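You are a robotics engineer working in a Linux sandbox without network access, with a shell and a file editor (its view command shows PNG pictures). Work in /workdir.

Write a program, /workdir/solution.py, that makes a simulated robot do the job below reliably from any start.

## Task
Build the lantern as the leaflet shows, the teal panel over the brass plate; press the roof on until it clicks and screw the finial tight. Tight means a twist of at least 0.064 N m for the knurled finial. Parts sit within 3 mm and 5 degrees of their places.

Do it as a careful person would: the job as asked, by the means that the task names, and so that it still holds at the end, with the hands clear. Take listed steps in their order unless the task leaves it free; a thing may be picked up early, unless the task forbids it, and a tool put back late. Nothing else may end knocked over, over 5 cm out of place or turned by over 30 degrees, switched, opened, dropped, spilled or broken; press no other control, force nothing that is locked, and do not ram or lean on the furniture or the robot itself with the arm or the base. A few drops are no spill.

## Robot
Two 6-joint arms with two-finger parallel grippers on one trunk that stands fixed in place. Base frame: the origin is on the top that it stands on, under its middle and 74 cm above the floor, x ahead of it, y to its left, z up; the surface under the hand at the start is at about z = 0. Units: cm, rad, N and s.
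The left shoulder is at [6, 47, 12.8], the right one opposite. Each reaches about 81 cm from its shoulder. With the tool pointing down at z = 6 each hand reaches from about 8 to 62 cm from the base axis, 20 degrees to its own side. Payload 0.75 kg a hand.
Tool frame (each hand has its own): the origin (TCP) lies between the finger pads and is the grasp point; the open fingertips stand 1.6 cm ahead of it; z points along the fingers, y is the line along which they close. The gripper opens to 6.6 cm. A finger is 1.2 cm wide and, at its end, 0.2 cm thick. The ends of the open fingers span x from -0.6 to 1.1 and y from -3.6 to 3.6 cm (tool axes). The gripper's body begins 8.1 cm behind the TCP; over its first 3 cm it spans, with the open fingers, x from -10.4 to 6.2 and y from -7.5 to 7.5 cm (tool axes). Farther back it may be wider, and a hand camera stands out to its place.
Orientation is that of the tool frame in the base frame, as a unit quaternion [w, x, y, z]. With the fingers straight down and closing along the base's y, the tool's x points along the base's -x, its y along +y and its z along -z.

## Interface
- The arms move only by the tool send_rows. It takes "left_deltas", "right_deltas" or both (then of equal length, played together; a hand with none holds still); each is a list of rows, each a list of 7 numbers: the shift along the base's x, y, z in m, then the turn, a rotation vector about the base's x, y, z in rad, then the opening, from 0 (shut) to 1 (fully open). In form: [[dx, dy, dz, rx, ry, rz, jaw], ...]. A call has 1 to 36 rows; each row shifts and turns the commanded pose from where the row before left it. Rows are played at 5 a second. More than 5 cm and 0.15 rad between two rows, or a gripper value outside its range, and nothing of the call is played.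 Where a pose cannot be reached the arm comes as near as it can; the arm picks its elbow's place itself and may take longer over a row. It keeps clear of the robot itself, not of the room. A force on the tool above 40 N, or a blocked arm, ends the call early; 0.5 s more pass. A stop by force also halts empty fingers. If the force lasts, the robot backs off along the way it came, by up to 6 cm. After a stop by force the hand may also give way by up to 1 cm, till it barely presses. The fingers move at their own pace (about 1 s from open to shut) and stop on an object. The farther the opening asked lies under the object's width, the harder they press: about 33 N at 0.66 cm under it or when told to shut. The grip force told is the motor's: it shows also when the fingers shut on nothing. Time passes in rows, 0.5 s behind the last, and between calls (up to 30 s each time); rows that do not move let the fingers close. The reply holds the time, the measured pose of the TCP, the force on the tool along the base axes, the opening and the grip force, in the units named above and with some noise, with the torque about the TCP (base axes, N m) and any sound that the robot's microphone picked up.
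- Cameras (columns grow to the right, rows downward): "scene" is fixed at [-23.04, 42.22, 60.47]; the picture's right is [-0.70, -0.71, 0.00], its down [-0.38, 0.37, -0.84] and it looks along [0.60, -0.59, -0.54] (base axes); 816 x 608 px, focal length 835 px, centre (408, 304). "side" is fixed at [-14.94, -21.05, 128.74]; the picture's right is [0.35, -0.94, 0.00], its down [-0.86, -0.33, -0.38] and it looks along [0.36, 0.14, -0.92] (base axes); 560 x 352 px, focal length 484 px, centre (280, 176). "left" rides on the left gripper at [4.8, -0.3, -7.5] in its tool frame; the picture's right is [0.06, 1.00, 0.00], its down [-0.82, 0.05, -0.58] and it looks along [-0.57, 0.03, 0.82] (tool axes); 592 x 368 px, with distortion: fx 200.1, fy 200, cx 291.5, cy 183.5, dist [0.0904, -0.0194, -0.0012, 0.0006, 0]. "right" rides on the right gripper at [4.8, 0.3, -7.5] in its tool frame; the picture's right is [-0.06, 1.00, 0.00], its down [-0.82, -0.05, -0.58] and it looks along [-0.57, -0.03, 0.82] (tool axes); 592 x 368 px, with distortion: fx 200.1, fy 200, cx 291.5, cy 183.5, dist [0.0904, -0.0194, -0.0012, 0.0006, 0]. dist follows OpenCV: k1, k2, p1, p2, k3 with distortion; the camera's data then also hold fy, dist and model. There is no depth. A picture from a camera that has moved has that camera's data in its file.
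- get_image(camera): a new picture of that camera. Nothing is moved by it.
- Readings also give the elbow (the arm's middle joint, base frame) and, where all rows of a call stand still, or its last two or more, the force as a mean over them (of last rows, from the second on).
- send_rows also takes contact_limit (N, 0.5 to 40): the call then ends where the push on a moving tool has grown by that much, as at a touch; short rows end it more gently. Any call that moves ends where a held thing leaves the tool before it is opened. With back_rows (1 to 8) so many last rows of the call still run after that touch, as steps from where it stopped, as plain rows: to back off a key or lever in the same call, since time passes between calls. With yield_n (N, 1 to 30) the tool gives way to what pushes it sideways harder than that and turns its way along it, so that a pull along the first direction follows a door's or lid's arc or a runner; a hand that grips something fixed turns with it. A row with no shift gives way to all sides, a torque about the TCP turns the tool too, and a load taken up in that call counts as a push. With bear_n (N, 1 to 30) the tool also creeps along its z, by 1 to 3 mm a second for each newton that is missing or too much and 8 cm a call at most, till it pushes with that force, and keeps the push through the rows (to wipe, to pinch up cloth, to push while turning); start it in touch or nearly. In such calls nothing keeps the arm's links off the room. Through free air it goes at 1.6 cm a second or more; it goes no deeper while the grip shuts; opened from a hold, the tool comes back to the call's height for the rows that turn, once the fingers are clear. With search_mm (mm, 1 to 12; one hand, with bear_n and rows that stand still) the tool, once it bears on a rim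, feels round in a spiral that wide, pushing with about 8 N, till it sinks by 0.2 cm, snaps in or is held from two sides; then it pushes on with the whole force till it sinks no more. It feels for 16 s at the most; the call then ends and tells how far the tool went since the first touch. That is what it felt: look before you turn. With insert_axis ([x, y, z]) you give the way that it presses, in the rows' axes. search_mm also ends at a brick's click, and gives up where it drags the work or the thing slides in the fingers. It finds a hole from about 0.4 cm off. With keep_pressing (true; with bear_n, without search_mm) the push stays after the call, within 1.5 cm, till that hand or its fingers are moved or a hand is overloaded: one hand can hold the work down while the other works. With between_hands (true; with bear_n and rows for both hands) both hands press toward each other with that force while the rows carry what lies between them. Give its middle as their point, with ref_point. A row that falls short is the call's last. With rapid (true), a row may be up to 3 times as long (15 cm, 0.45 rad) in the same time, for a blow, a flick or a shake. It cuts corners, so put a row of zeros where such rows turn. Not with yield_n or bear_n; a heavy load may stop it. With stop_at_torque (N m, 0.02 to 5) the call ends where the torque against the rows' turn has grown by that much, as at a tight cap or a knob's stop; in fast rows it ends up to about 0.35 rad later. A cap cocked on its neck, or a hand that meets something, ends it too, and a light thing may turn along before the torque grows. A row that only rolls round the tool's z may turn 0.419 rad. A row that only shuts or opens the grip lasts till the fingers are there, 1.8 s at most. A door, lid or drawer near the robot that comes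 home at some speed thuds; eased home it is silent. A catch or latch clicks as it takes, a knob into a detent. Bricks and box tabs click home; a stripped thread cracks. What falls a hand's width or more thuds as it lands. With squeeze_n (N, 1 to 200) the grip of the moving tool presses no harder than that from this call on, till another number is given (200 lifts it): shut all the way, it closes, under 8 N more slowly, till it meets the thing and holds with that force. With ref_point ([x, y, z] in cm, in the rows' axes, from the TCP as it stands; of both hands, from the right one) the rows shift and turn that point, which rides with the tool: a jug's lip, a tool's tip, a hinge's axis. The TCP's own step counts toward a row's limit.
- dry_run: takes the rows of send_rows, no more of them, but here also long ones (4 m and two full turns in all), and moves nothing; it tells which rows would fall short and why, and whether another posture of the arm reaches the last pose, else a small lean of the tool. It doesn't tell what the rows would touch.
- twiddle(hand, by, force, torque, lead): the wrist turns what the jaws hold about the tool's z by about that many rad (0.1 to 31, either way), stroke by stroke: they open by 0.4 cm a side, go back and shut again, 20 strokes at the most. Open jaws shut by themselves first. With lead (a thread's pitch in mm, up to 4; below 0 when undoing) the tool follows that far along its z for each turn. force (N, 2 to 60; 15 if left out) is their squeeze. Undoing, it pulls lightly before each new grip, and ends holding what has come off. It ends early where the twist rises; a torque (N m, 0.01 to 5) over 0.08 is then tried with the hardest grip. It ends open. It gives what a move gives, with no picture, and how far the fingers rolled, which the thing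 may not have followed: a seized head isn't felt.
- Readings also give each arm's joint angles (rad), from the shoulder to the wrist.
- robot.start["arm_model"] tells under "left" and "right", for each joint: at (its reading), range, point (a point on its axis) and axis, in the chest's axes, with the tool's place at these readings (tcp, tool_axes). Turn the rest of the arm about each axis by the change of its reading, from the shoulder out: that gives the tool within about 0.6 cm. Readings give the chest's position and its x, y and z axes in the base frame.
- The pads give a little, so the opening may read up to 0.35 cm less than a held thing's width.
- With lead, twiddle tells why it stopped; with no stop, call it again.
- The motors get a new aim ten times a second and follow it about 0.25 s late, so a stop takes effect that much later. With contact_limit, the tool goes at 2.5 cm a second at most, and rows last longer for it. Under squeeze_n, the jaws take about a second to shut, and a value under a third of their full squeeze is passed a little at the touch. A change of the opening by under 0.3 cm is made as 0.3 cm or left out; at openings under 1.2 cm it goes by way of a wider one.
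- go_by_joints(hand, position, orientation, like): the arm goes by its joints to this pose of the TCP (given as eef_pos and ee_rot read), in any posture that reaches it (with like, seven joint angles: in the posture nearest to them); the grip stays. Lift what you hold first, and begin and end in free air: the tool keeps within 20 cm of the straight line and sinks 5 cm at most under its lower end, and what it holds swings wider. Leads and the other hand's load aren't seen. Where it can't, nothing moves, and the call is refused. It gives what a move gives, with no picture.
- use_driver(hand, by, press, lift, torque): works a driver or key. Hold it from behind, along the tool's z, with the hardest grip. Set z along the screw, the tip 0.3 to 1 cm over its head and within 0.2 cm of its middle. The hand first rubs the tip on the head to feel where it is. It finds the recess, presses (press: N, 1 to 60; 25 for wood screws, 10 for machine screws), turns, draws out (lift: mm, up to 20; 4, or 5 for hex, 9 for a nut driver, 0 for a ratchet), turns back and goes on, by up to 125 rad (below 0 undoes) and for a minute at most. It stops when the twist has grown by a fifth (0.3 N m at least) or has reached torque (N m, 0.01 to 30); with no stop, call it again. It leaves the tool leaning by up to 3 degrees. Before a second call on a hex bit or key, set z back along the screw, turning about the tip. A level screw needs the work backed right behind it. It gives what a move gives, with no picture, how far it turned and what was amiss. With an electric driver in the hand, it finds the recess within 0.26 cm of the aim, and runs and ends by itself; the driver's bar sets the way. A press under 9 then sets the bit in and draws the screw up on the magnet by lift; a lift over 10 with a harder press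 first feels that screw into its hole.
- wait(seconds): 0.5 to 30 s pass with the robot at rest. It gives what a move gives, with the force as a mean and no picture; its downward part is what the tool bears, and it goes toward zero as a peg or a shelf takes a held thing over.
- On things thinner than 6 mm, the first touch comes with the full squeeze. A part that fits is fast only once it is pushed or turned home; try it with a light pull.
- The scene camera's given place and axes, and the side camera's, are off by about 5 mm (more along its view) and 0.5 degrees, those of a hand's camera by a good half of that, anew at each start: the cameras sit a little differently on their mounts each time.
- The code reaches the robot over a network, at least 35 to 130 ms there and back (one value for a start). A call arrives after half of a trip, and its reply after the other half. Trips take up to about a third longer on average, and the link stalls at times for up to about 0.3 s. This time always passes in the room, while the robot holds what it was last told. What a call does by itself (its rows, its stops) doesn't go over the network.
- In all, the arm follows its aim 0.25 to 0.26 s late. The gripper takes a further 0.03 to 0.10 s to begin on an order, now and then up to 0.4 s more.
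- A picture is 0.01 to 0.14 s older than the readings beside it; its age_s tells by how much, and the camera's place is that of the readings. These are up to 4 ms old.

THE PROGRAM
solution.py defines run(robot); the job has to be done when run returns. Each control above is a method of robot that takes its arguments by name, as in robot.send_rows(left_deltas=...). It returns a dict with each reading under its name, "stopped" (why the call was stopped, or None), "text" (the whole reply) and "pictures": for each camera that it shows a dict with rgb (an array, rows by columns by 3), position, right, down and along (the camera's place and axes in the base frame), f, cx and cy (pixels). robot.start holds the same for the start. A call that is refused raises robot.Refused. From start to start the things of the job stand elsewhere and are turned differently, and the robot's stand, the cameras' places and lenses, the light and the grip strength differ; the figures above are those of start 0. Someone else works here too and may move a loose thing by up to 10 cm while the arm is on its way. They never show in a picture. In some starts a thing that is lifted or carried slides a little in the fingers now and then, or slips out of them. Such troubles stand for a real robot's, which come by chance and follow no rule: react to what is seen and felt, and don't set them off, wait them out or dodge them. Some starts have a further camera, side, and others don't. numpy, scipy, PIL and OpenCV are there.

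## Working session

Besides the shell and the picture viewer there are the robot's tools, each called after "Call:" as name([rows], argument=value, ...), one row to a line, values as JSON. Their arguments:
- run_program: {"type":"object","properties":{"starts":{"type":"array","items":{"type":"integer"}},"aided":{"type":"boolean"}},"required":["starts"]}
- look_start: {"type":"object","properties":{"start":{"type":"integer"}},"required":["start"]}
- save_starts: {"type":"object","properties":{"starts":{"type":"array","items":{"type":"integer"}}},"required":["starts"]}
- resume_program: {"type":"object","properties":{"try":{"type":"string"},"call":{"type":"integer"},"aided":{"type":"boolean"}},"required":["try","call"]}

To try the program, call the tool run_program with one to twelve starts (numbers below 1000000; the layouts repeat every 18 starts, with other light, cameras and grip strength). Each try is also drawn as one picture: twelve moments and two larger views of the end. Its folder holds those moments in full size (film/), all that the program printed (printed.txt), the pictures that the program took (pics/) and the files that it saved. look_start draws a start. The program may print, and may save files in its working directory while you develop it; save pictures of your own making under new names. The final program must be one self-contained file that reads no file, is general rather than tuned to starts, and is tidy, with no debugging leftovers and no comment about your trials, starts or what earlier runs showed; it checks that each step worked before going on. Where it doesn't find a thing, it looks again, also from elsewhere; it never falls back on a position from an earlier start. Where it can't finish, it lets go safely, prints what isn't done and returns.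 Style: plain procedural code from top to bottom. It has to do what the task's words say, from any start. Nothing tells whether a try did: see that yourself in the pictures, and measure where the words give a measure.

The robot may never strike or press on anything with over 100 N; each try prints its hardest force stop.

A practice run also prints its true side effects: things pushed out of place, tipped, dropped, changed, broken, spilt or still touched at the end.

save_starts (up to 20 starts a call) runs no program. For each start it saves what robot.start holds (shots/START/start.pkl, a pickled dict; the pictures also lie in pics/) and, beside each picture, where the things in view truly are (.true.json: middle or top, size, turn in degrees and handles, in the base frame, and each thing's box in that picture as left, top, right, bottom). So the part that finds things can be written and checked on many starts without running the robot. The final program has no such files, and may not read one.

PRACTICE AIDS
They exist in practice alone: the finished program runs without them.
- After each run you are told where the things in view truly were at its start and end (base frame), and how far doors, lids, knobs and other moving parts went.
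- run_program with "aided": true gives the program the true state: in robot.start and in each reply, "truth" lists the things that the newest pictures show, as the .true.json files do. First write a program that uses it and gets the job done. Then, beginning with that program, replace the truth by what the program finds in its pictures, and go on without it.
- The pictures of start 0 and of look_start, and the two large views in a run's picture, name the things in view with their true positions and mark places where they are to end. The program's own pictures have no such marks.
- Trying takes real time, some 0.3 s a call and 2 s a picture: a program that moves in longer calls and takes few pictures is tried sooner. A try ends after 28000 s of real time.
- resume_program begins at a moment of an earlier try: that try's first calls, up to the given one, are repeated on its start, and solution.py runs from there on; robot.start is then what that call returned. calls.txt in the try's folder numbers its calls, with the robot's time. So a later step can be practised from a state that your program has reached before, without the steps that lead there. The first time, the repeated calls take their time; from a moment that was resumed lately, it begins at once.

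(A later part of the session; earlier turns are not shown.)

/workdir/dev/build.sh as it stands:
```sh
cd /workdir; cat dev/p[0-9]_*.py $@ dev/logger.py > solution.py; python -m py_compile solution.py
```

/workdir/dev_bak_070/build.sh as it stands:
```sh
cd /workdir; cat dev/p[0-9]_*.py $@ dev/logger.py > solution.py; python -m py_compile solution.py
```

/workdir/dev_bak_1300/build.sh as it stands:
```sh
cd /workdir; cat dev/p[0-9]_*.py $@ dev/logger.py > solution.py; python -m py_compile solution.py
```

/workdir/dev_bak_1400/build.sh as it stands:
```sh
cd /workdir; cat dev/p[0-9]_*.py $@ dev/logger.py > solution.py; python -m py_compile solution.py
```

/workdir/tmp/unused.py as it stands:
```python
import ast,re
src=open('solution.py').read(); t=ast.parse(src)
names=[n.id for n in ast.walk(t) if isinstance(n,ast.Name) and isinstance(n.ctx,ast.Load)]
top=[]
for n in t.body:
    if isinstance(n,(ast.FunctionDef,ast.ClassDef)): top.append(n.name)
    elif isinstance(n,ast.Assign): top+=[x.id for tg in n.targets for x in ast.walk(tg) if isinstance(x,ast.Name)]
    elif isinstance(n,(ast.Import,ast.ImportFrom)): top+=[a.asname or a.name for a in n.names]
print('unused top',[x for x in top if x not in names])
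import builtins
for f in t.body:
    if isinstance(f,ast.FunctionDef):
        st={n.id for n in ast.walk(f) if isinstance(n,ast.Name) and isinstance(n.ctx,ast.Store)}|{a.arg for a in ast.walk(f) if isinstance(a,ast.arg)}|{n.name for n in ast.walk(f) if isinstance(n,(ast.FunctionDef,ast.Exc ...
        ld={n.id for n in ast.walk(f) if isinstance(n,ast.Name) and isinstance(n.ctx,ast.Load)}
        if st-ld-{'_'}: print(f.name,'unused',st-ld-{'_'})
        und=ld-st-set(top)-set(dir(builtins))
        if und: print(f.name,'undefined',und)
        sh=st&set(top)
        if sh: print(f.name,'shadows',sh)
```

```bash
cd /workdir && cat dev/p5_track.py; cat dev/final.sh
```

```text
# ---------------------------------------------------------------- keeping track of the arms' errors and of the parts

LOOSE = {}      # the pose of each part that stands by itself
FITTED = {}     # the pose on the frame of each part that is built in
FALLEN = set()  # the parts that have slipped from the fingers, and so may lie anyhow
SLOT = {"left": slice(0, 8), "right": slice(8, 16), **{name: slice(16 + 6 * n, 22 + 6 * n) for n, name in enumerate(SHAPES)}}
DOUBT = np.zeros((16 + 6 * len(SHAPES),) * 2)   # covariance of the joints' offsets, the cameras' tilts and the loose poses
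PINCH = shift(PAD, 0, 1.0)                      # where the pads hold a part, in the tool's frame
SWINGS = np.array([(0, 0, slid, 0, swung, 0) for slid in np.arange(-0.2, 1.6, 0.1) for swung in np.arange(-0.5, 0.5, 0.01)])
SHIFTS = np.array([(along, 0, slid, 0, 0, 0) for slid in np.arange(-0.4, 0.5, 0.1) for along in np.arange(-2.6, 2.6, 0.04)])


def start_tracking():
    LOOSE.clear()
    FITTED.clear()
    FALLEN.clear()
    DOUBT[:] = 0
    for hand in ARM:
        calibrate_camera(hand)
        reach = forward(hand, joints(hand))[1][:3]
        offsets = inv(np.eye(6) / np.radians(3) ** 2 + reach.T @ reach / 0.6 ** 2)     # degrees at the joints, mm at the tool
        DOUBT[SLOT[hand], SLOT[hand]] = block_diag(offsets, np.eye(2) * np.radians(0.35) ** 2)


def level_spread(T, across, up, tilt, yaw):
    """The covariance of the pose T in its own axes, from its spreads along and about the base's."""
    R = block_diag(T[:3, :3], T[:3, :3])
    return R.T @ spread(across, across, up, tilt, yaw) @ R


def fresh_doubt(name, T):
    """How sure the pose of a part is that has just been spotted; the panels lean in their racks."""
    if name in FALLEN:
        return level_spread(T, 1.5, 0.35, 3, 15) if name in ("candle", "finial") else level_spread(T, 1.5, 0.7, 10, 10)
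    doubt = spread(1.5, 1.5, 0.04, 0.15, 10)
    if name in PANELS:
        doubt[3, 3] = np.radians(2.5) ** 2
    return doubt


def note_place(name, T):
    LOOSE[name] = T
    DOUBT[SLOT[name]] = DOUBT[:, SLOT[name]] = 0
    DOUBT[SLOT[name], SLOT[name]] = fresh_doubt(name, T)


def solids_of(name):
    """The solids by which a part is seen, in its own frame: the frame by all that is built in, and at last by its roof."""
    if name == "frame" and "roof" in FITTED:
        return placed(SHAPES["roof"][:1], FITTED["roof"])
    return SHAPES[name] + [body for part, seat in FITTED.items() if name == "frame" for body in placed(SHAPES[part], seat)]


def surroundings(name, held_too=True):
    """The solids of all other parts, where they are believed to be."""
    poses = {**LOOSE, **{part: LOOSE["frame"] @ seat for part, seat in FITTED.items() if name != "frame" or part == "finial"}}
    poses.update({arm["load"]: tool(hand) @ arm["grip"] for hand, arm in ARM.items() if arm["load"] and held_too})
    return [body for part, T in poses.items() if part != name for body in placed(SHAPES[part], T)]


def sensitivity(hand, name, T):
    """How the part's pose as the hand's camera sees it depends on the tracked errors, and the noise of that view."""
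    at, jacobian = forward(hand, joints(hand))
    turns = np.c_[jacobian[3:], at[:3, :2]]
    shifts = np.c_[jacobian[:3], np.cross(TIP * at[:3, 2], at[:3, :2].T).T] + np.cross(turns.T, T[:3, 3] - at[:3, 3]).T
    H = np.zeros((6, len(DOUBT)))
    H[:, SLOT[name]] = np.eye(6)
    H[:, SLOT[hand]] = -np.vstack([T[:3, :3].T @ shifts, T[:3, :3].T @ turns])
    by_joint = H[:, SLOT[hand]][:, :6] * np.radians(0.04)
    floor = spread(0.02, 0.02, 0.03, 0.12, 0.1) if name == "frame" else spread(0.06, 0.06, 0.15, 0.6, 0.5)
    return H, by_joint @ by_joint.T + floor


def measure(hand, picture, name, guess, own_doubt):
    """Fit a loose part in the hand's picture, from a guess with this much doubt beyond the arm's."""
    H, noise = sensitivity(hand, name, guess)
    doubt = H[:, SLOT[hand]] @ DOUBT[SLOT[hand], SLOT[hand]] @ H[:, SLOT[hand]].T + noise + own_doubt
    others = surroundings(name) + (placed(RACK, guess) if name in PANELS and not lies(guess) else [])
    reach = np.sqrt(doubt[0, 0] + doubt[1, 1]) * picture["lens"]["f"] / norm(guess[:3, 3] - picture["pose"][:3, 3])
    found = fit(picture, solids_of(name), guess, doubt, others, np.clip(reach, 4, 12 if name in ("frame", "roof") else 6))
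    return dict(found, doubt=doubt)


def learn(hand, picture, name, found):
    """Update the arm's errors and the part's pose from a fit. Gives the pose as the hand now sees it."""
    arm, slot, told = ARM[hand], SLOT[name], found["told"]
    H, noise = sensitivity(hand, name, LOOSE[name])
    moved = gap(LOOSE[name], found["pose"])
    evidence = (told + inv(found["doubt"])) @ moved
    DOUBT[SLOT[hand], SLOT[hand]] += np.diag(np.radians([0.02] * 6 + [0] * 2) ** 2)
    expected = H @ DOUBT @ H.T + noise
    if evidence @ (moved - np.linalg.solve(told + inv(expected), evidence)) > 12:
        DOUBT[slot, slot] += level_spread(LOOSE[name], 1, 0, 0, 5)
        expected = H @ DOUBT @ H.T + noise
    gain, left = DOUBT @ H.T @ inv(expected), inv(told + inv(expected))
    change = gain @ left @ evidence
    DOUBT[:] -= gain @ (expected - left) @ gain.T
    for side in ARM:
        ARM[side]["offset"] = ARM[side]["offset"] + change[SLOT[side]][:6]
        tilt = step(np.r_[0, 0, 0, change[SLOT[side]][6:], 0])
        ARM[side]["mount"] = shift(z=TIP) @ tilt @ shift(z=-TIP) @ ARM[side]["mount"]
    for part in LOOSE:
        LOOSE[part] = LOOSE[part] @ step(change[SLOT[part]])
    in_camera = inv(picture["pose"]) @ found["pose"]
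    picture["pose"] = tool(hand) @ arm["mount"]
    return picture["pose"] @ in_camera


def take_picture(hand):
    return hand_picture(hand, NOW["robot"].get_image(camera=hand)["pictures"][hand])


def follow(hand, picture, name, turned=1.5):
    """The part's pose if the picture shows it about where it was last seen, else None."""
    if name not in LOOSE:
        return None
    T = LOOSE[name]
    found = measure(hand, picture, name, T, DOUBT[SLOT[name], SLOT[name]] + level_spread(T, 0.25, 0, 0, turned))
    enough = 0.72 if name in ("frame", "roof") else 0.55
    return learn(hand, picture, name, found) if found["share"] > enough and found["shown"] > 0.25 else None


def guesses_of(picture, name):
    """Where the part may be, going by the picture's colours."""
    if name == "frame":
        part, seat = ("roof", FITTED["roof"]) if "roof" in FITTED else (name, np.eye(4))
        guesses = [T @ inv(seat) for T in search(picture, part, shift(z=seat[2, 3]))]
        before = yaw_of(LOOSE.get(name, seat))      # it has four like sides: keep them as they were
        return [T @ turn(z=90 * round((before - yaw_of(T)) / 90)) for T in guesses]
    rests = [shift(z=MAT)]
    if name in FALLEN and name in LYING:
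        rests = [raised(resting(name, tilt), MAT / 2) for tilt in (0, LYING[name])]
    if name in FALLEN and name in ("candle", "roof"):       # it may have fallen on the frame
        rests.append(shift(z=FLOOR if name == "candle" else POST_TOP))
    return [T for rest in rests for T in search(picture, name, rest)]


def upside_down(picture, name, T):
    """Whether the panel's window is arched at what T takes for its foot; there the window's corners have the panel's colour."""
    corners = [[(x, 0, z + dz) for x in (-1.65, -1.45, 1.45, 1.65) for dz in (-0.1, 0.1)] for z in (1.35, PANEL_HEIGHT - 1.35)]
    foot, top = sample(likeness(picture, name), project(picture, apply(T, corners))).mean(1)
    return foot > top


def spot(hand, picture, name):
    """The part's pose if the picture shows it anywhere, else None."""
    fits = [(measure(hand, picture, name, T, fresh_doubt(name, T)), T) for T in guesses_of(picture, name)]
    enough = {"finial": 0.65, "candle": 0.71}.get(name, 0.75)
    fits = [(found, T) for found, T in fits if found["share"] > enough and found["shown"] > 0.55]
    if name in PANELS:      # edge-on, a panel looks like any strip of its colour
        fits = [(found, T) for found, T in fits if abs((inv(found["pose"]) @ picture["pose"])[1, 3]) > 2.5]
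    if not fits:
        return None
    found, guess = max(fits, key=lambda pair: pair[0]["share"] + 0.3 * np.log(pair[0]["length"]))
    if name in PANELS and lies(guess) and upside_down(picture, name, found["pose"]):
        over = shift(z=PANEL_HEIGHT) @ turn(y=180)
        guess = guess @ over
        found = measure(hand, picture, name, guess, fresh_doubt(name, guess))
    turned = np.degrees(world_gap(guess, found["pose"])[5])
    note_place(name, upright(*found["pose"][:2, 3], guess[2, 3], turned) @ pose(rotation=guess[:3, :3]))
    return learn(hand, picture, name, found)


def see(hand, picture, name):
    seen = follow(hand, picture, name)
    return spot(hand, picture, name) if seen is None else seen


def see_seat(picture, name, frame):
    """How far off its seat the picture shows a part that is built in, or None where it doesn't show it."""
    seat = frame @ FITTED[name]
    found = fit(picture, SHAPES[name], seat, spread(0.05, 0.05, 0.3, 0.3, 0.5), surroundings(name), 5)
    return gap(seat, found["pose"])[:3] if found["share"] > 0.45 else None


def slip_of(hand):
    """How far the held part is known to have slid and swung in the fingers since it was gripped."""
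    return gap(PINCH, ARM[hand]["grip"] @ inv(ARM[hand]["gripped"]) @ PINCH)


def panel_slip(hand, picture, slips):
    """Of these slips in the fingers, the one that best puts the held panel's two ends, seen edge-on, on edges of the picture.

    Gives it with its score, to which each end that is seen adds up to 1.
    """
    arm = ARM[hand]
    name, held = arm["load"], inv(PINCH) @ arm["gripped"]
    corners = apply(held, [(x * PANEL_WIDTH / 2, 0, z) for x in (-1, 1) for z in (0, PANEL_HEIGHT)])
    moved = corners @ Rotation.from_rotvec(slips[:, 3:]).as_matrix().transpose(0, 2, 1) + slips[:, None, :3]
    pixels, offsets = project(picture, apply(tool(hand) @ PINCH, moved)), np.arange(-24, 25) / 4
    scores = -abs(slips - slip_of(hand)) @ [0.15, 0, 0.25, 0, 1.5, 0]
    for down, colours in ((-1, [name]), (1, [name, "iron"])):       # the far end is often in deep shade
        ends = pixels[np.arange(len(slips)), (down * pixels[..., 1]).argmax(1)]
        ways = np.tile([0.0, down], (len(ends), 1))
        marks = np.max([edge_marks(picture, ends, ways, np.full(len(ends), colour), offsets) for colour in colours], axis=0)
        scores += (marks * np.exp(-0.5 * np.square(offsets / 1.5))).max(1)
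    return step(slips[scores.argmax()]), scores.max()


def see_load(hand, picture):
    """Measure how the held part sits in the fingers, where it may have slid or swung; tells whether it is seen there."""
    arm = ARM[hand]
    name, pinch, held = arm["load"], tool(hand) @ PINCH, inv(PINCH) @ arm["gripped"]
    if name in PANELS:
        starts = [panel_slip(hand, picture, SWINGS)[0]]
        spreads = [0.03, 0.02, 0.06, 0.4, 0.4, 0.02]
    else:
        starts = [shift(z=slid) for slid in (0, 0.45, 0.9, -0.45)]
        spreads = [0.04, 0.02, 0.2, 0.02, 2, 3 if name == "roof" else 0.02]
    doubt = np.diag(np.r_[spreads[:3], np.radians(spreads[3:])] ** 2)
    fits = [fit(picture, placed(SHAPES[name], held), pinch @ start, doubt, surroundings(name), 3) for start in starts]
    found = max(fits, key=lambda f: f["share"] - 0.06 * norm(gap(pinch, f["pose"])[:3] - slip_of(hand)[:3]))
    if found["share"] > 0.45:
        arm["grip"] = inv(tool(hand)) @ found["pose"] @ held
    return found["share"] > 0.45


cd /workdir; cat dev/p[0-9]_*.py > solution.py; python -m py_compile solution.py
```

```bash
cd /workdir && sh dev/final.sh && python tmp/unused.py; awk 'length>130' solution.py | wc -l; wc -l solution.py; grep -n "print(\|open(\|import " solution.py | cut -c1-150; cp solution.py tmp/final_072.py
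```

```text
unused top ['run']
0
1528 solution.py
6:import cv2
7:import numpy as np
8:from scipy.linalg import block_diag
9:from scipy.ndimage import gaussian_filter1d
10:from scipy.spatial import ConvexHull
11:from scipy.spatial.transform import Rotation
1111:            print(f"Looking for the frame anew: {slip}.")
1492:            print(f"Beginning the step anew: {trouble}.")
1503:            print(f"The {arm['load']} isn't set down: {trouble}.")
1509:            print(f"The {hand} hand isn't drawn back: {trouble}.")
1524:        print("The lantern is built.")
1527:        print(f"Stopped: {trouble}. Not done: {', '.join(missing + ['tightening the finial'])}.")
```

Call:
run_program(starts=[148,149,150,151,152,153,154,155,156,157,158,159])

```text
start 148: the program ran to its end; ended at 491 s after 305 calls; force stops 0; side effects: none; picture: runs/072_start148/film.png
truly, at the start (base frame, cm): lantern frame middle [26.0, 0.6, 4.8], turned 66.0 degrees; teal lantern panel middle [37.9, 23.0, 4.5], turned -91.0 degrees; pink lantern panel middle [27.6, 23.1, 4.5], turned -91.0 degrees; brown lantern panel middle [42.6, 22.9, 4.5], turned -91.0 degrees; gold lantern panel middle [32.6, 23.0, 4.5], turned -91.0 degrees; battery candle middle [28.6, -21.2, 3.9], turned -84.0 degrees; lantern roof middle [39.2, -27.1, 3.2], turned -84.0 degrees; knurled finial middle [28.9, -30.2, 2.1], turned -84.0 degrees; panel tray middle [35.3, 23.0, 0.9], turned -91.0 degrees; fretwork lantern leaflet middle [61.6, -5.1, 13.3], turned -90.0 degrees; lantern tray middle [34.6, -26.6, 0.6], turned -84.0 degrees; pink t-shirt middle [31.5, 50.7, 2.2], its own corners (two of the hem, then the upper outer ends) [[33.8, 45.6, 0.3], [30.9, 51.1, 0.2], [37.7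, 53.9, 0.1], [20.0, 46.3, 0.2]], the middle of its top edge [28.0, 55.2, 0.2], 22% lying open
truly, at the end (base frame, cm): lantern frame middle [15.8, 1.0, 4.8], turned 33.0 degrees; teal lantern panel middle [17.6, -1.9, 5.6], turned 33.0 degrees; pink lantern panel middle [18.7, 2.9, 5.6], turned -57.0 degrees; brown lantern panel middle [13.9, 3.9, 5.6], turned 33.0 degrees; gold lantern panel middle [12.9, -0.9, 5.6], turned -57.0 degrees; battery candle middle [15.8, 1.0, 5.0], turned -53.0 degrees; lantern roof middle [15.8, 1.0, 11.6], turned -57.0 degrees; knurled finial middle [15.8, 1.0, 14.9], turned 132.0 degrees; lantern tray middle [34.6, -26.6, 0.6], turned -84.0 degrees; panel tray middle [35.3, 23.0, 0.9], turned -91.0 degrees; pink t-shirt middle [31.5, 50.7, 2.2], its own corners (two of the hem, then the upper outer ends) [[33.8, 45.6, 0.3], [30.9, 51.1, 0.2], [37.7, 53.9, 0.1], [20.0, 46.3, 0.2]], the middle of its top edge [28.0, 55.2, 0.2], 22% lying open; fretwork lantern leaflet middle [61.6, -5.1, 13.3], turned -90.0 degrees
The lantern is built.

start 149: the program ran to its end; ended at 514 s after 305 calls; force stops 0; side effects: none; picture: runs/072_start149/film.png
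truly, at the start (base frame, cm): lantern frame middle [30.5, 0.4, 4.8], turned -15.0 degrees; teal lantern panel middle [36.2, 24.4, 4.5], turned -98.0 degrees; pink lantern panel middle [26.0, 25.9, 4.5], turned -98.0 degrees; brown lantern panel middle [40.9, 23.7, 4.5], turned -98.0 degrees; gold lantern panel middle [31.0, 25.1, 4.5], turned -98.0 degrees; battery candle middle [27.4, -17.6, 3.9], turned -80.0 degrees; lantern roof middle [38.4, -22.8, 3.2], turned -80.0 degrees; knurled finial middle [28.4, -26.5, 2.1], turned -80.0 degrees; panel tray middle [33.6, 24.7, 0.9], turned -98.0 degrees; lantern tray middle [33.8, -22.6, 0.6], turned -80.0 degrees; fretwork lantern leaflet middle [60.7, -2.4, 13.3], turned -87.0 degrees; pink t-shirt middle [31.5, 50.7, 2.2], its own corners (two of the hem, then the upper outer ends) [[33.8, 45.7, 0.3], [30.9, 51.1, 0.2], [37.7, 54.0, 0.1], [20.0, 46.3, 0.2]], the middle of its top edge [28.0, 55.2, 0.2], 22% lying open
truly, at the end (base frame, cm): lantern frame middle [15.4, 0.7, 4.8], turned -95.0 degrees; teal lantern panel middle [12.0, 0.9, 5.6], turned -95.0 degrees; pink lantern panel middle [15.2, -2.8, 5.6], turned -5.0 degrees; brown lantern panel middle [18.9, 0.4, 5.6], turned -95.0 degrees; gold lantern panel middle [15.8, 4.1, 5.6], turned -5.0 degrees; battery candle middle [15.4, 0.7, 5.0], turned -87.0 degrees; lantern roof middle [15.4, 0.6, 11.6], turned -95.0 degrees; knurled finial middle [15.4, 0.6, 14.9], turned -113.0 degrees; panel tray middle [33.6, 24.8, 0.9], turned -98.0 degrees; lantern tray middle [33.8, -22.6, 0.6], turned -80.0 degrees; pink t-shirt middle [31.5, 50.7, 2.2], its own corners (two of the hem, then the upper outer ends) [[33.8, 45.7, 0.3], [30.9, 51.1, 0.2], [37.7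, 54.0, 0.1], [20.0, 46.3, 0.2]], the middle of its top edge [28.0, 55.2, 0.2], 22% lying open; fretwork lantern leaflet middle [60.7, -2.4, 13.3], turned -87.0 degrees
The lantern is built.

start 150: the program ran to its end; ended at 471 s after 281 calls; force stops 0; side effects: none; picture: runs/072_start150/film.png
truly, at the start (base frame, cm): lantern frame middle [34.2, -6.3, 4.8], turned 104.0 degrees; teal lantern panel middle [36.4, 19.2, 4.5], turned -95.0 degrees; pink lantern panel middle [26.1, 20.1, 4.5], turned -95.0 degrees; brown lantern panel middle [41.0, 18.8, 4.5], turned -95.0 degrees; gold lantern panel middle [31.1, 19.6, 4.5], turned -95.0 degrees; battery candle middle [27.0, -26.2, 3.9], turned -86.0 degrees; lantern roof middle [37.5, -32.4, 3.2], turned -86.0 degrees; knurled finial middle [27.2, -35.2, 2.1], turned -86.0 degrees; lantern tray middle [33.0, -31.7, 0.6], turned -86.0 degrees; panel tray middle [33.7, 19.4, 0.9], turned -95.0 degrees; fretwork lantern leaflet middle [60.0, -9.3, 13.3], turned -89.0 degrees
truly, at the end (base frame, cm): lantern frame middle [16.0, 2.2, 4.8], turned 108.0 degrees; teal lantern panel middle [19.2, 3.3, 5.6], turned -72.0 degrees; pink lantern panel middle [14.8, 5.4, 5.6], turned 18.0 degrees; brown lantern panel middle [12.7, 1.1, 5.6], turned -72.0 degrees; gold lantern panel middle [17.0, -1.1, 5.6], turned 18.0 degrees; battery candle middle [15.9, 2.2, 5.0], turned -68.0 degrees; lantern roof middle [15.9, 2.2, 11.6], turned -71.0 degrees; knurled finial middle [15.9, 2.2, 14.9], turned 109.0 degrees; lantern tray middle [33.0, -31.7, 0.6], turned -86.0 degrees; panel tray middle [33.7, 19.4, 0.9], turned -95.0 degrees; pink t-shirt middle [31.5, 45.7, 2.2], its own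 corners (two of the hem, then the upper outer ends) [[33.8, 40.7, 0.3], [30.9, 46.1, 0.2], [37.7, 49.0, 0.1], [20.0, 41.3, 0.2]], the middle of its top edge [28.0, 50.2, 0.2], 22% lying open; fretwork lantern leaflet middle [60.0, -9.3, 13.3], turned -89.0 degrees
The lantern is built.

start 151: the program ran to its end; ended at 483 s after 282 calls; force stops 0; side effects: none; picture: runs/072_start151/film.png
truly, at the start (base frame, cm): lantern frame middle [26.7, 2.5, 4.8], turned -37.0 degrees; teal lantern panel middle [37.0, 27.3, 4.5], turned -86.0 degrees; pink lantern panel middle [26.7, 26.5, 4.5], turned -86.0 degrees; brown lantern panel middle [41.6, 27.7, 4.5], turned -86.0 degrees; gold lantern panel middle [31.7, 26.9, 4.5], turned -86.0 degrees; battery candle middle [28.6, -16.1, 3.9], turned -94.0 degrees; lantern roof middle [38.0, -23.8, 3.2], turned -94.0 degrees; knurled finial middle [27.4, -25.0, 2.1], turned -94.0 degrees; panel tray middle [34.3, 27.1, 0.9], turned -86.0 degrees; lantern tray middle [33.6, -22.5, 0.6], turned -94.0 degrees; fretwork lantern leaflet middle [60.3, 5.5, 13.3], turned -88.0 degrees; pink t-shirt middle [31.5, 60.7, 2.2], its own corners (two of the hem, then the upper outer ends) [[33.8, 55.6, 0.3], [30.9, 61.1, 0.2], [37.7, 63.9, 0.1], [20.0, 56.3, 0.2]], the middle of its top edge [28.0, 65.2, 0.2], 22% lying open
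truly, at the end (base frame, cm): lantern frame middle [15.3, 1.4, 4.8], turned -52.0 degrees; teal lantern panel middle [12.7, -0.7, 5.6], turned -52.0 degrees; pink lantern panel middle [17.5, -1.2, 5.6], turned 38.0 degrees; brown lantern panel middle [18.1, 3.6, 5.6], turned -52.0 degrees; gold lantern panel middle [13.2, 4.1, 5.6], turned 38.0 degrees; battery candle middle [15.4, 1.4, 5.0], turned -55.0 degrees; lantern roof middle [15.4, 1.5, 11.6], turned -52.0 degrees; knurled finial middle [15.4, 1.5, 14.9], turned 123.0 degrees; panel tray middle [34.2, 27.1, 0.9], turned -86.0 degrees; lantern tray middle [33.6, -22.5, 0.6], turned -94.0 degrees; pink t-shirt middle [31.5, 60.7, 2.2], its own corners (two of the hem, then the upper outer ends) [[33.8, 55.6, 0.3], [30.9, 61.1, 0.2], [37.7, 63.9, 0.1], [20.0, 56.3, 0.2]], the middle of its top edge [28.0, 65.2, 0.2], 22% lying open; fretwork lantern leaflet middle [60.3, 5.5, 13.3], turned -88.0 degrees
The lantern is built.

start 152: the program ran to its end; ended at 451 s after 271 calls; force stops 0; side effects: none; picture: runs/072_start152/film.png
truly, at the start (base frame, cm): lantern frame middle [34.1, 4.1, 4.8], turned 127.0 degrees; teal lantern panel middle [37.0, 30.0, 4.5], turned -89.0 degrees; pink lantern panel middle [26.7, 29.9, 4.5], turned -89.0 degrees; brown lantern panel middle [41.7, 30.0, 4.5], turned -89.0 degrees; gold lantern panel middle [31.7, 29.9, 4.5], turned -89.0 degrees; battery candle middle [27.3, -18.0, 3.9], turned -80.0 degrees; lantern roof middle [38.4, -23.3, 3.2], turned -80.0 degrees; knurled finial middle [28.3, -27.0, 2.1], turned -80.0 degrees; panel tray middle [34.4, 29.9, 0.9], turned -89.0 degrees; lantern tray middle [33.8, -23.0, 0.6],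 turned -80.0 degrees; fretwork lantern leaflet middle [60.5, 3.1, 13.3], turned -93.0 degrees; pink t-shirt middle [31.5, 60.7, 2.2], its own corners (two of the hem, then the upper outer ends) [[33.8, 55.7, 0.3], [30.9, 61.1, 0.2], [37.7, 64.0, 0.1], [20.0, 56.3, 0.2]], the middle of its top edge [28.0, 65.2, 0.2], 22% lying open
truly, at the end (base frame, cm): lantern frame middle [16.3, 0.3, 4.8], turned 131.0 degrees; teal lantern panel middle [18.8, 2.5, 5.6], turned -49.0 degrees; pink lantern panel middle [14.0, 2.8, 5.6], turned 41.0 degrees; brown lantern panel middle [13.7, -2.1, 5.6], turned -49.0 degrees; gold lantern panel middle [18.5, -2.4, 5.6], turned 41.0 degrees; battery candle middle [16.3, 0.2, 5.0], turned -40.0 degrees; lantern roof middle [16.3, 0.2, 11.6], turned -49.0 degrees; knurled finial middle [16.3, 0.2, 14.9], turned 139.0 degrees; panel tray middle [34.3, 30.0, 0.9], turned -89.0 degrees; lantern tray middle [33.8, -23.0, 0.6], turned -80.0 degrees; pink t-shirt middle [31.5, 60.7, 2.2], its own corners (two of the hem, then the upper outer ends) [[33.8, 55.7, 0.3], [30.9, 61.1, 0.2], [37.7, 64.0, 0.1], [20.0, 56.3, 0.2]], the middle of its top edge [28.0, 65.2, 0.2], 22% lying open; fretwork lantern leaflet middle [60.5, 3.1, 13.3], turned -93.0 degrees
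The lantern is built.

start 153: the program ran to its end; ended at 283 s after 149 calls; force stops 0; side effects: none; picture: runs/072_start153/film.png
truly, at the start (base frame, cm): lantern frame middle [26.4, -7.3, 4.8], turned 46.0 degrees; teal lantern panel middle [36.9, 23.3, 4.5], turned -96.0 degrees; pink lantern panel middle [26.6, 24.3, 4.5], turned -96.0 degrees; brown lantern panel middle [41.6, 22.8, 4.5], turned -96.0 degrees; gold lantern panel middle [31.6, 23.8, 4.5], turned -96.0 degrees; battery candle middle [27.5, -28.6, 3.9], turned -88.0 degrees; lantern roof middle [37.7, -35.2, 3.2], turned -88.0 degrees; knurled finial middle [27.3, -37.6, 2.1], turned -88.0 degrees; panel tray middle [34.2, 23.5, 0.9], turned -96.0 degrees; lantern tray middle [33.2, -34.4, 0.6], turned -88.0 degrees; fretwork lantern leaflet middle [60.0, -9.7, 13.3], turned -89.0 degrees; pink t-shirt middle [31.5, 50.7, 2.2], its own corners (two of the hem, then the upper outer ends) [[33.8, 45.6, 0.3], [30.9, 51.1, 0.2], [37.7, 53.9, 0.1], [20.0, 46.3, 0.2]], the middle of its top edge [28.0, 55.2, 0.2], 22% lying open
truly, at the end (base frame, cm): lantern frame middle [16.6, 0.1, 4.8], turned 46.0 degrees; teal lantern panel middle [19.1, -2.3, 5.6], turned 46.0 degrees; pink lantern panel middle [16.8, 21.2, 0.2], turned -92.0 degrees; brown lantern panel middle [41.6, 22.8, 4.5], turned -96.0 degrees; gold lantern panel middle [31.6, 23.8, 4.5], turned -96.0 degrees; battery candle middle [16.5, 0.2, 5.0], turned -39.0 degrees; lantern roof middle [37.7, -35.2, 3.2], turned -88.0 degrees; knurled finial middle [27.3, -37.6, 2.1], turned -88.0 degrees; lantern tray middle [33.2, -34.4, 0.6], turned -88.0 degrees; panel tray middle [34.2, 23.5,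 0.9], turned -96.0 degrees; pink t-shirt middle [31.5, 50.7, 2.2], its own corners (two of the hem, then the upper outer ends) [[33.8, 45.6, 0.3], [30.9, 51.1, 0.2], [37.7, 53.9, 0.1], [20.0, 46.3, 0.2]], the middle of its top edge [28.0, 55.2, 0.2], 22% lying open; fretwork lantern leaflet middle [60.0, -9.7, 13.3], turned -89.0 degrees
Beginning the step anew: the frame isn't where it was.
Beginning the step anew: the frame isn't where it was.
Beginning the step anew: the frame isn't where it was.
Beginning the step anew: the frame isn't where it was.
Beginning the step anew: the frame isn't where it was.
Beginning the step anew: the frame isn't where it was.
Beginning the step anew: the frame isn't where it was.
Beginning the step anew: the frame isn't where it was.
Stopped: the pink can't be brought to the frame. Not done: fitting the pink, fitting the brown, fitting the gold, fitting the roof, fitting the finial, tightening the finial.

start 154: the program ran to its end; ended at 505 s after 312 calls; force stops 0; side effects: none; picture: runs/072_start154/film.png
truly, at the start (base frame, cm): lantern frame middle [34.9, -9.0, 4.8], turned 22.0 degrees; teal lantern panel middle [36.4, 18.1, 4.5], turned -91.0 degrees; pink lantern panel middle [26.1, 18.4, 4.5], turned -91.0 degrees; brown lantern panel middle [41.1, 18.0, 4.5], turned -91.0 degrees; gold lantern panel middle [31.1, 18.3, 4.5], turned -91.0 degrees; battery candle middle [26.4, -27.2, 3.9], turned -89.0 degrees; lantern roof middle [36.6, -34.0, 3.2], turned -89.0 degrees; knurled finial middle [26.2, -36.2, 2.1], turned -89.0 degrees; panel tray middle [33.7, 18.2, 0.9], turned -91.0 degrees; lantern tray middle [32.1, -33.1, 0.6], turned -89.0 degrees; fretwork lantern leaflet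 middle [58.5, -2.9, 13.3], turned -88.0 degrees
truly, at the end (base frame, cm): lantern frame middle [15.7, 0.6, 4.8], turned 2.0 degrees; teal lantern panel middle [15.8, -2.8, 5.6], turned 2.0 degrees; pink lantern panel middle [19.1, 0.7, 5.6], turned -88.0 degrees; brown lantern panel middle [15.6, 4.0, 5.6], turned 2.0 degrees; gold lantern panel middle [12.2, 0.5, 5.6], turned -88.0 degrees; battery candle middle [15.7, 0.6, 5.0], turned -77.0 degrees; lantern roof middle [15.7, 0.6, 11.6], turned -88.0 degrees; knurled finial middle [15.7, 0.6, 14.9], turned 88.0 degrees; lantern tray middle [32.1, -33.1, 0.6], turned -89.0 degrees; panel tray middle [33.7, 18.2, 0.9], turned -91.0 degrees; pink t-shirt middle [31.5, 50.7, 2.2], its own corners (two of the hem, then the upper outer ends) [[33.8, 45.6, 0.3], [30.9, 51.1, 0.2], [37.7, 53.9, 0.1], [20.0, 46.3, 0.2]], the middle of its top edge [28.0, 55.2, 0.2], 22% lying open; fretwork lantern leaflet middle [58.5, -2.9, 13.3], turned -88.0 degrees
The lantern is built.

start 155: the program ran to its end; ended at 516 s after 324 calls; force stops 0; side effects: none; picture: runs/072_start155/film.png
truly, at the start (base frame, cm): lantern frame middle [34.3, -5.1, 4.8], turned 171.0 degrees; teal lantern panel middle [38.0, 20.4, 4.5], turned -90.0 degrees; pink lantern panel middle [27.7, 20.4, 4.5], turned -90.0 degrees; brown lantern panel middle [42.7, 20.3, 4.5], turned -90.0 degrees; gold lantern panel middle [32.7, 20.4, 4.5], turned -90.0 degrees; battery candle middle [27.1, -24.9, 3.9], turned -84.0 degrees; lantern roof middle [37.8, -30.9, 3.2], turned -84.0 degrees; knurled finial middle [27.5, -33.9, 2.1], turned -84.0 degrees; panel tray middle [35.4, 20.4, 0.9], turned -90.0 degrees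; lantern tray middle [33.2, -30.3, 0.6], turned -84.0 degrees; fretwork lantern leaflet middle [60.7, -4.5, 13.3], turned -90.0 degrees; pink t-shirt middle [31.5, 50.7, 2.2], its own corners (two of the hem, then the upper outer ends) [[33.8, 45.6, 0.3], [30.9, 51.1, 0.2], [37.7, 53.9, 0.1], [20.0, 46.3, 0.2]], the middle of its top edge [28.0, 55.2, 0.2], 22% lying open
truly, at the end (base frame, cm): lantern frame middle [15.6, 0.4, 4.8], turned 127.0 degrees; teal lantern panel middle [18.3, 2.5, 5.6], turned -53.0 degrees; pink lantern panel middle [13.5, 3.1, 5.6], turned 37.0 degrees; brown lantern panel middle [12.8, -1.6, 5.6], turned -53.0 degrees; gold lantern panel middle [17.6, -2.4, 5.6], turned 37.0 degrees; battery candle middle [15.5, 0.4, 5.0], turned -46.0 degrees; lantern roof middle [15.6, 0.4, 11.6], turned -53.0 degrees; knurled finial middle [15.6, 0.4, 14.9], turned 117.0 degrees; lantern tray middle [33.2, -30.3, 0.6], turned -84.0 degrees; panel tray middle [35.4, 20.4, 0.9], turned -90.0 degrees; pink t-shirt middle [31.5, 50.7, 2.2], its own corners (two of the hem, then the upper outer ends) [[33.8, 45.6, 0.3], [30.9, 51.1, 0.2], [37.7, 53.9, 0.1], [20.0, 46.3, 0.2]], the middle of its top edge [28.0, 55.2, 0.2], 22% lying open; fretwork lantern leaflet middle [60.7, -4.5, 13.3], turned -90.0 degrees
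The lantern is built.

start 156: the program ran to its end; ended at 531 s after 325 calls; force stops 0; side effects: none; picture: runs/072_start156/film.png
truly, at the start (base frame, cm): lantern frame middle [27.4, -4.4, 4.8], turned 71.0 degrees; teal lantern panel middle [36.5, 24.6, 4.5], turned -88.0 degrees; pink lantern panel middle [26.2, 24.3, 4.5], turned -88.0 degrees; brown lantern panel middle [41.2, 24.7, 4.5], turned -88.0 degrees; gold lantern panel middle [31.2, 24.4, 4.5], turned -88.0 degrees; battery candle middle [27.3, -23.4, 3.9], turned -90.0 degrees; lantern roof middle [37.3, -30.3, 3.2], turned -90.0 degrees; knurled finial middle [26.8, -32.4, 2.1], turned -90.0 degrees; panel tray middle [33.9, 24.5, 0.9], turned -88.0 degrees; lantern tray middle [32.8, -29.3, 0.6], turned -90.0 degrees; fretwork lantern leaflet middle [59.7, -0.1, 13.3], turned -89.0 degrees; pink t-shirt middle [31.5, 50.7, 2.2], its own corners (two of the hem, then the upper outer ends) [[33.8, 45.7, 0.3], [30.9, 51.1, 0.2], [37.7, 54.0, 0.1], [20.0, 46.3, 0.2]], the middle of its top edge [28.0, 55.2, 0.2], 22% lying open
truly, at the end (base frame, cm): lantern frame middle [16.2, 0.1, 4.8], turned 18.0 degrees; teal lantern panel middle [17.3, -3.1, 5.6], turned 18.0 degrees; pink lantern panel middle [19.4, 1.3, 5.6], turned -72.0 degrees; brown lantern panel middle [15.1, 3.4, 5.6], turned 18.0 degrees; gold lantern panel middle [12.9, -0.9, 5.6], turned -72.0 degrees; battery candle middle [16.2, 0.2, 5.0], turned -69.0 degrees; lantern roof middle [16.2, 0.2, 11.6], turned -72.0 degrees; knurled finial middle [16.2, 0.2, 14.9], turned 97.0 degrees; lantern tray middle [32.8, -29.3, 0.6], turned -90.0 degrees; panel tray middle [33.9, 24.5, 0.9],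 turned -88.0 degrees; pink t-shirt middle [31.5, 50.7, 2.2], its own corners (two of the hem, then the upper outer ends) [[33.8, 45.7, 0.3], [30.9, 51.1, 0.2], [37.7, 54.0, 0.1], [20.0, 46.3, 0.2]], the middle of its top edge [28.0, 55.2, 0.2], 22% lying open; fretwork lantern leaflet middle [59.7, -0.1, 13.3], turned -89.0 degrees
The lantern is built.

start 157: the program ran to its end; ended at 482 s after 295 calls; force stops 0; side effects: none; picture: runs/072_start157/film.png
truly, at the start (base frame, cm): lantern frame middle [27.1, 4.7, 4.8], turned 167.0 degrees; teal lantern panel middle [36.6, 26.3, 4.5], turned -82.0 degrees; pink lantern panel middle [26.4, 24.9, 4.5], turned -82.0 degrees; brown lantern panel middle [41.2, 27.0, 4.5], turned -82.0 degrees; gold lantern panel middle [31.3, 25.6, 4.5], turned -82.0 degrees; battery candle middle [27.9, -14.6, 3.9], turned -87.0 degrees; lantern roof middle [38.2, -21.1, 3.2], turned -87.0 degrees; knurled finial middle [27.8, -23.6, 2.1], turned -87.0 degrees; lantern tray middle [33.7, -20.3, 0.6], turned -87.0 degrees; fretwork lantern leaflet middle [60.9, 3.5, 13.3], turned -88.0 degrees; panel tray middle [33.9, 26.0, 0.9], turned -82.0 degrees
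truly, at the end (base frame, cm): lantern frame middle [17.1, 0.6, 4.8], turned 116.0 degrees; teal lantern panel middle [20.2, 2.0, 5.6], turned -64.0 degrees; pink lantern panel middle [15.6, 3.7, 5.6], turned 26.0 degrees; brown lantern panel middle [14.0, -0.9, 5.6], turned -64.0 degrees; gold lantern panel middle [18.6, -2.5, 5.6], turned 26.0 degrees; battery candle middle [17.1, 0.6, 5.0], turned -61.0 degrees; lantern roof middle [17.1, 0.5, 11.6], turned -64.0 degrees; knurled finial middle [17.1, 0.5, 14.9], turned 116.0 degrees; panel tray middle [33.9, 26.0, 0.9], turned -82.0 degrees; lantern tray middle [33.7, -20.3, 0.6], turned -87.0 degrees; pink t-shirt middle [31.5, 60.7, 2.2], its own corners (two of the hem, then the upper outer ends) [[33.8, 55.6, 0.3], [30.9, 61.1, 0.2], [37.7, 63.9, 0.1], [20.0, 56.3, 0.2]], the middle of its top edge [28.0, 65.2, 0.2], 22% lying open; fretwork lantern leaflet middle [60.9, 3.5, 13.3], turned -88.0 degrees
The lantern is built.

start 158: the program ran to its end; ended at 492 s after 305 calls; force stops 0; side effects: none; picture: runs/072_start158/film.png
truly, at the start (base frame, cm): lantern frame middle [32.9, -5.5, 4.8], turned -173.0 degrees; teal lantern panel middle [37.0, 15.7, 4.5], turned -94.0 degrees; pink lantern panel middle [26.8, 16.4, 4.5], turned -94.0 degrees; brown lantern panel middle [41.7, 15.4, 4.5], turned -94.0 degrees; gold lantern panel middle [31.8, 16.0, 4.5], turned -94.0 degrees; battery candle middle [26.1, -26.8, 3.9], turned -79.0 degrees; lantern roof middle [37.2, -31.8, 3.2], turned -79.0 degrees; knurled finial middle [27.3, -35.7, 2.1], turned -79.0 degrees; lantern tray middle [32.6, -31.6, 0.6], turned -79.0 degrees; panel tray middle [34.4, 15.9, 0.9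], turned -94.0 degrees; fretwork lantern leaflet middle [61.4, -4.0, 13.3], turned -90.0 degrees; pink t-shirt middle [31.5, 50.7, 2.2], its own corners (two of the hem, then the upper outer ends) [[33.8, 45.6, 0.3], [30.9, 51.1, 0.2], [37.7, 53.9, 0.1], [20.0, 46.3, 0.2]], the middle of its top edge [28.0, 55.2, 0.2], 22% lying open
truly, at the end (base frame, cm): lantern frame middle [16.3, 0.0, 4.8], turned -153.0 degrees; teal lantern panel middle [14.8, 3.0, 5.6], turned 27.0 degrees; pink lantern panel middle [13.3, -1.5, 5.6], turned -63.0 degrees; brown lantern panel middle [17.9, -3.1, 5.6], turned 27.0 degrees; gold lantern panel middle [19.4, 1.5, 5.6], turned -63.0 degrees; battery candle middle [16.3, 0.0, 5.0], turned -54.0 degrees; lantern roof middle [16.4, 0.0, 11.6], turned -63.0 degrees; knurled finial middle [16.4, 0.0, 14.9], turned 121.0 degrees; lantern tray middle [32.6, -31.6, 0.6], turned -79.0 degrees; panel tray middle [34.2, 15.9, 0.9], turned -94.0 degrees; pink t-shirt middle [31.5, 50.7, 2.2], its own corners (two of the hem, then the upper outer ends) [[33.8, 45.6, 0.3], [30.9, 51.1, 0.2], [37.7, 53.9, 0.1], [20.0, 46.3, 0.2]], the middle of its top edge [28.0, 55.2, 0.2], 22% lying open; fretwork lantern leaflet middle [61.4, -4.0, 13.3], turned -90.0 degrees
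The lantern is built.

start 159: the program ran to its end; ended at 499 s after 317 calls; force stops 0; side effects: none; picture: runs/072_start159/film.png
truly, at the start (base frame, cm): lantern frame middle [26.7, 2.4, 4.8], turned 145.0 degrees; teal lantern panel middle [37.2, 23.9, 4.5], turned -91.0 degrees; pink lantern panel middle [26.9, 24.1, 4.5], turned -91.0 degrees; brown lantern panel middle [41.9, 23.9, 4.5], turned -91.0 degrees; gold lantern panel middle [31.9, 24.0, 4.5], turned -91.0 degrees; battery candle middle [27.1, -13.0, 3.9], turned -90.0 degrees; lantern roof middle [37.1, -20.0, 3.2], turned -90.0 degrees; knurled finial middle [26.6, -22.0, 2.1], turned -90.0 degrees; panel tray middle [34.5, 24.0, 0.9], turned -91.0 degrees; lantern tray middle [32.6, -19.0, 0.6], turned -90.0 degrees; fretwork lantern leaflet middle [59.5, 2.5, 13.3], turned -92.0 degrees; pink t-shirt middle [31.5, 60.7, 2.2], its own corners (two of the hem, then the upper outer ends) [[33.8, 55.7, 0.3], [30.9, 61.1, 0.2], [37.7, 64.0, 0.1], [20.0, 56.3, 0.2]], the middle of its top edge [28.0, 65.2, 0.2], 22% lying open
truly, at the end (base frame, cm): lantern frame middle [16.0, 0.4, 4.8], turned 128.0 degrees; teal lantern panel middle [18.6, 2.4, 5.6], turned -52.0 degrees; pink lantern panel middle [13.8, 3.0, 5.6], turned 38.0 degrees; brown lantern panel middle [13.2, -1.8, 5.6], turned -52.0 degrees; gold lantern panel middle [18.0, -2.4, 5.6], turned 38.0 degrees; battery candle middle [16.0, 0.3, 5.0], turned -56.0 degrees; lantern roof middle [15.9, 0.3, 11.6], turned -52.0 degrees; knurled finial middle [15.9, 0.3, 14.9], turned 122.0 degrees; panel tray middle [34.5, 24.0, 0.9], turned -91.0 degrees; lantern tray middle [32.6, -19.0, 0.6],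 turned -90.0 degrees; pink t-shirt middle [31.5, 60.7, 2.2], its own corners (two of the hem, then the upper outer ends) [[33.8, 55.7, 0.3], [30.9, 61.1, 0.2], [37.7, 64.0, 0.1], [20.0, 56.3, 0.2]], the middle of its top edge [28.0, 65.2, 0.2], 22% lying open; fretwork lantern leaflet middle [59.5, 2.5, 13.3], turned -92.0 degrees
The lantern is built.
```

```bash
cd /workdir; sed -n 70,112p runs/072_start153/calls.txt | cut -c1-130; ls runs/072_start153/pics | tr '\n' ' ' | sed 's/[0-9]*_[a-z]*.json//g'; echo; grep -n "bear_n" runs/072_start149/calls.txt | cut -c1-200 | tail -14; tail -3 runs/072_start149/calls.txt | cut -c1-200
```

```text
70 118.6 s get_image
71 120.8 s send_rows
72 120.9 s get_image
73 122.0 s send_rows
74 125.1 s send_rows
75 126.1 s send_rows
76 128.2 s send_rows
77 129.2 s send_rows
78 131.6 s send_rows
79 133.0 s send_rows
80 134.3 s send_rows
81 136.1 s send_rows
82 136.2 s get_image
83 143.2 s send_rows
84 143.3 s get_image
85 145.1 s send_rows
86 145.2 s get_image
87 147.2 s send_rows
88 148.6 s send_rows
89 150.6 s send_rows
90 154.7 s send_rows
91 154.8 s get_image
92 159.2 s send_rows
93 162.0 s send_rows
94 162.1 s get_image
95 166.3 s send_rows
96 169.4 s send_rows
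97 169.5 s get_image
98 173.8 s send_rows
99 176.6 s send_rows
100 176.8 s get_image
101 181.0 s send_rows
102 184.0 s send_rows
103 184.2 s get_image
104 185.9 s send_rows
105 186.0 s get_image
106 190.5 s send_rows
107 193.3 s send_rows
108 193.4 s get_image
109 197.6 s send_rows
110 200.7 s send_rows
111 200.9 s get_image
112 205.6 s send_rows
 000_left.png  000_right.png  000_scene.png  000_side.png  004_right.png  007_right.png  009_right.png  023_right.png  025_right.png  027_right.png  030_right.png  032_right.png  034_right.png  041_right.png  043_right.png  045_right.png  048_right.png  050_right.png  054_right.png  058_left.png  061_left.png  063_left.png  070_left.png  072_left.png  074_left.png  077_left.png  079_left.png  083_left.png  085_left.png  087_left.png  089_left.png  102_left.png  104_left.png  107_left.png  113_left.png  116_right.png  120_left.png  124_right.png  127_left.png  129_left.png  133_right.png  137_left.png  141_right.png  144_left.png  148_right.png  151_left.png  154_left.png  156_left.png  159_left.png  163_right.png  166_left.png  168_left.png  172_right.png  175_left.png 
303 504.6 s send_rows
304 506.6 s send_rows
305 513.8 s send_rows
```

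```bash
cd /workdir && sh dev/build.sh && cat tmp/pics.py | head -20; cat tmp/r5.py | head -40
```

```text
import sys; sys.path.insert(0,'/workdir/dev')
from lg import *
L=load(int(sys.argv[1]),sys.argv[2]); sc=float(sys.argv[3]); ims=[]
for n in map(int,sys.argv[4:]):
    e=entry(L,n); im=cv2.resize(e['p']['rgb'],None,fx=sc,fy=sc,interpolation=cv2.INTER_AREA if sc<1 else cv2.INTER_CUBIC)
    cv2.putText(im,str(n),(5,20),0,0.7,(255,255,0),2); ims.append(im)
grid(ims,2 if sc>=0.9 else 3,'/workdir/tmp/a.png')
import sys; sys.path.insert(0,'dev')
from lg import *
import os
if not os.path.exists('tmp/framepics.pkl'):
    S=[]
    for d in sorted(glob.glob('runs/052_*')+glob.glob('runs/064_*')):
        L=load(int(d[5:8]),d.split('start')[1]); st={k:v for k,v in L[0]['r'].items() if k!='pictures'}
        es=[e for e in L if e['kind']=='get_image' and 'frame' in e['state']['LOOSE'] and 'roof' not in e['state']['FITTED']]
        S+=[('early',d[5:],st,e) for e in es if e['n']<22 and ('line_up' in e['where'] or 'look_at_frame' in e['where'])][:4:3]
        S+=[('hover',d[5:],st,e) for e in es if 'hover' in e['where']][::5]
    S+=[('low',*s) for s in pickle.load(open('tmp/lowpics.pkl','rb'))[::2]]+[('roof',*s) for s in pickle.load(open('tmp/roofpics.pkl','rb'))]
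    pickle.dump(S,open('tmp/framepics.pkl','wb'))
S=pickle.load(open('tmp/framepics.pkl','rb'))
exec(src('p1_geo.py','p2_arm.py','p3_shape.py','p4_see.py','p5_track.py','dbg.py'))
res=[]
for k,d,st,e in S:
    set_up_arms(Fake(st)); restore(globals(),e); h=e['c']
    pic=hand_picture(h,e['p']); T=LOOSE['frame']
    if ARM[h]['load']: see_load(h,pic)
    f=measure(h,pic,'frame',T,DOUBT[SLOT['frame'],SLOT['frame']]+spread(.25,.25,0,0,1.5))
    res.append((k,d[-3:],e['n'],f['share'],f['pose'][:3,3],norm((f['pose']-T)[:2,3])))
if len(sys.argv)>1: pickle.dump(res,open('tmp/r5base.pkl','wb'))
B=pickle.load(open('tmp/r5base.pkl','rb'))
for k in ('early','hover','low','roof'):
    a=[(r,b) for r,b in zip(res,B) if r[0]==k]
    s=np.array([r[3] for r,b in a]); m=np.array([norm(r[4]-b[4]) for r,b in a])
    print(k,len(a),'share mean %.3f min %.2f (base %.3f %.2f)'%(s.mean(),s.min(),np.mean([b[3] for r,b in a]),min(b[3] for r,b in a)),'shift mean %.3f'%m.mean(),'innov %.3f base %.3f'%(np.median([r[5] for r,b in a]),np.median([b[5] for r,b in a])),[(r[1],r[2],round(float(r[3]),2),round(float(b[3]),2),round(float(norm(r[4]-b[4])),2)) for r,b in a if norm(r[4]-b[4])>0.08 or r[3]<b[3]-0.06][:8])
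```

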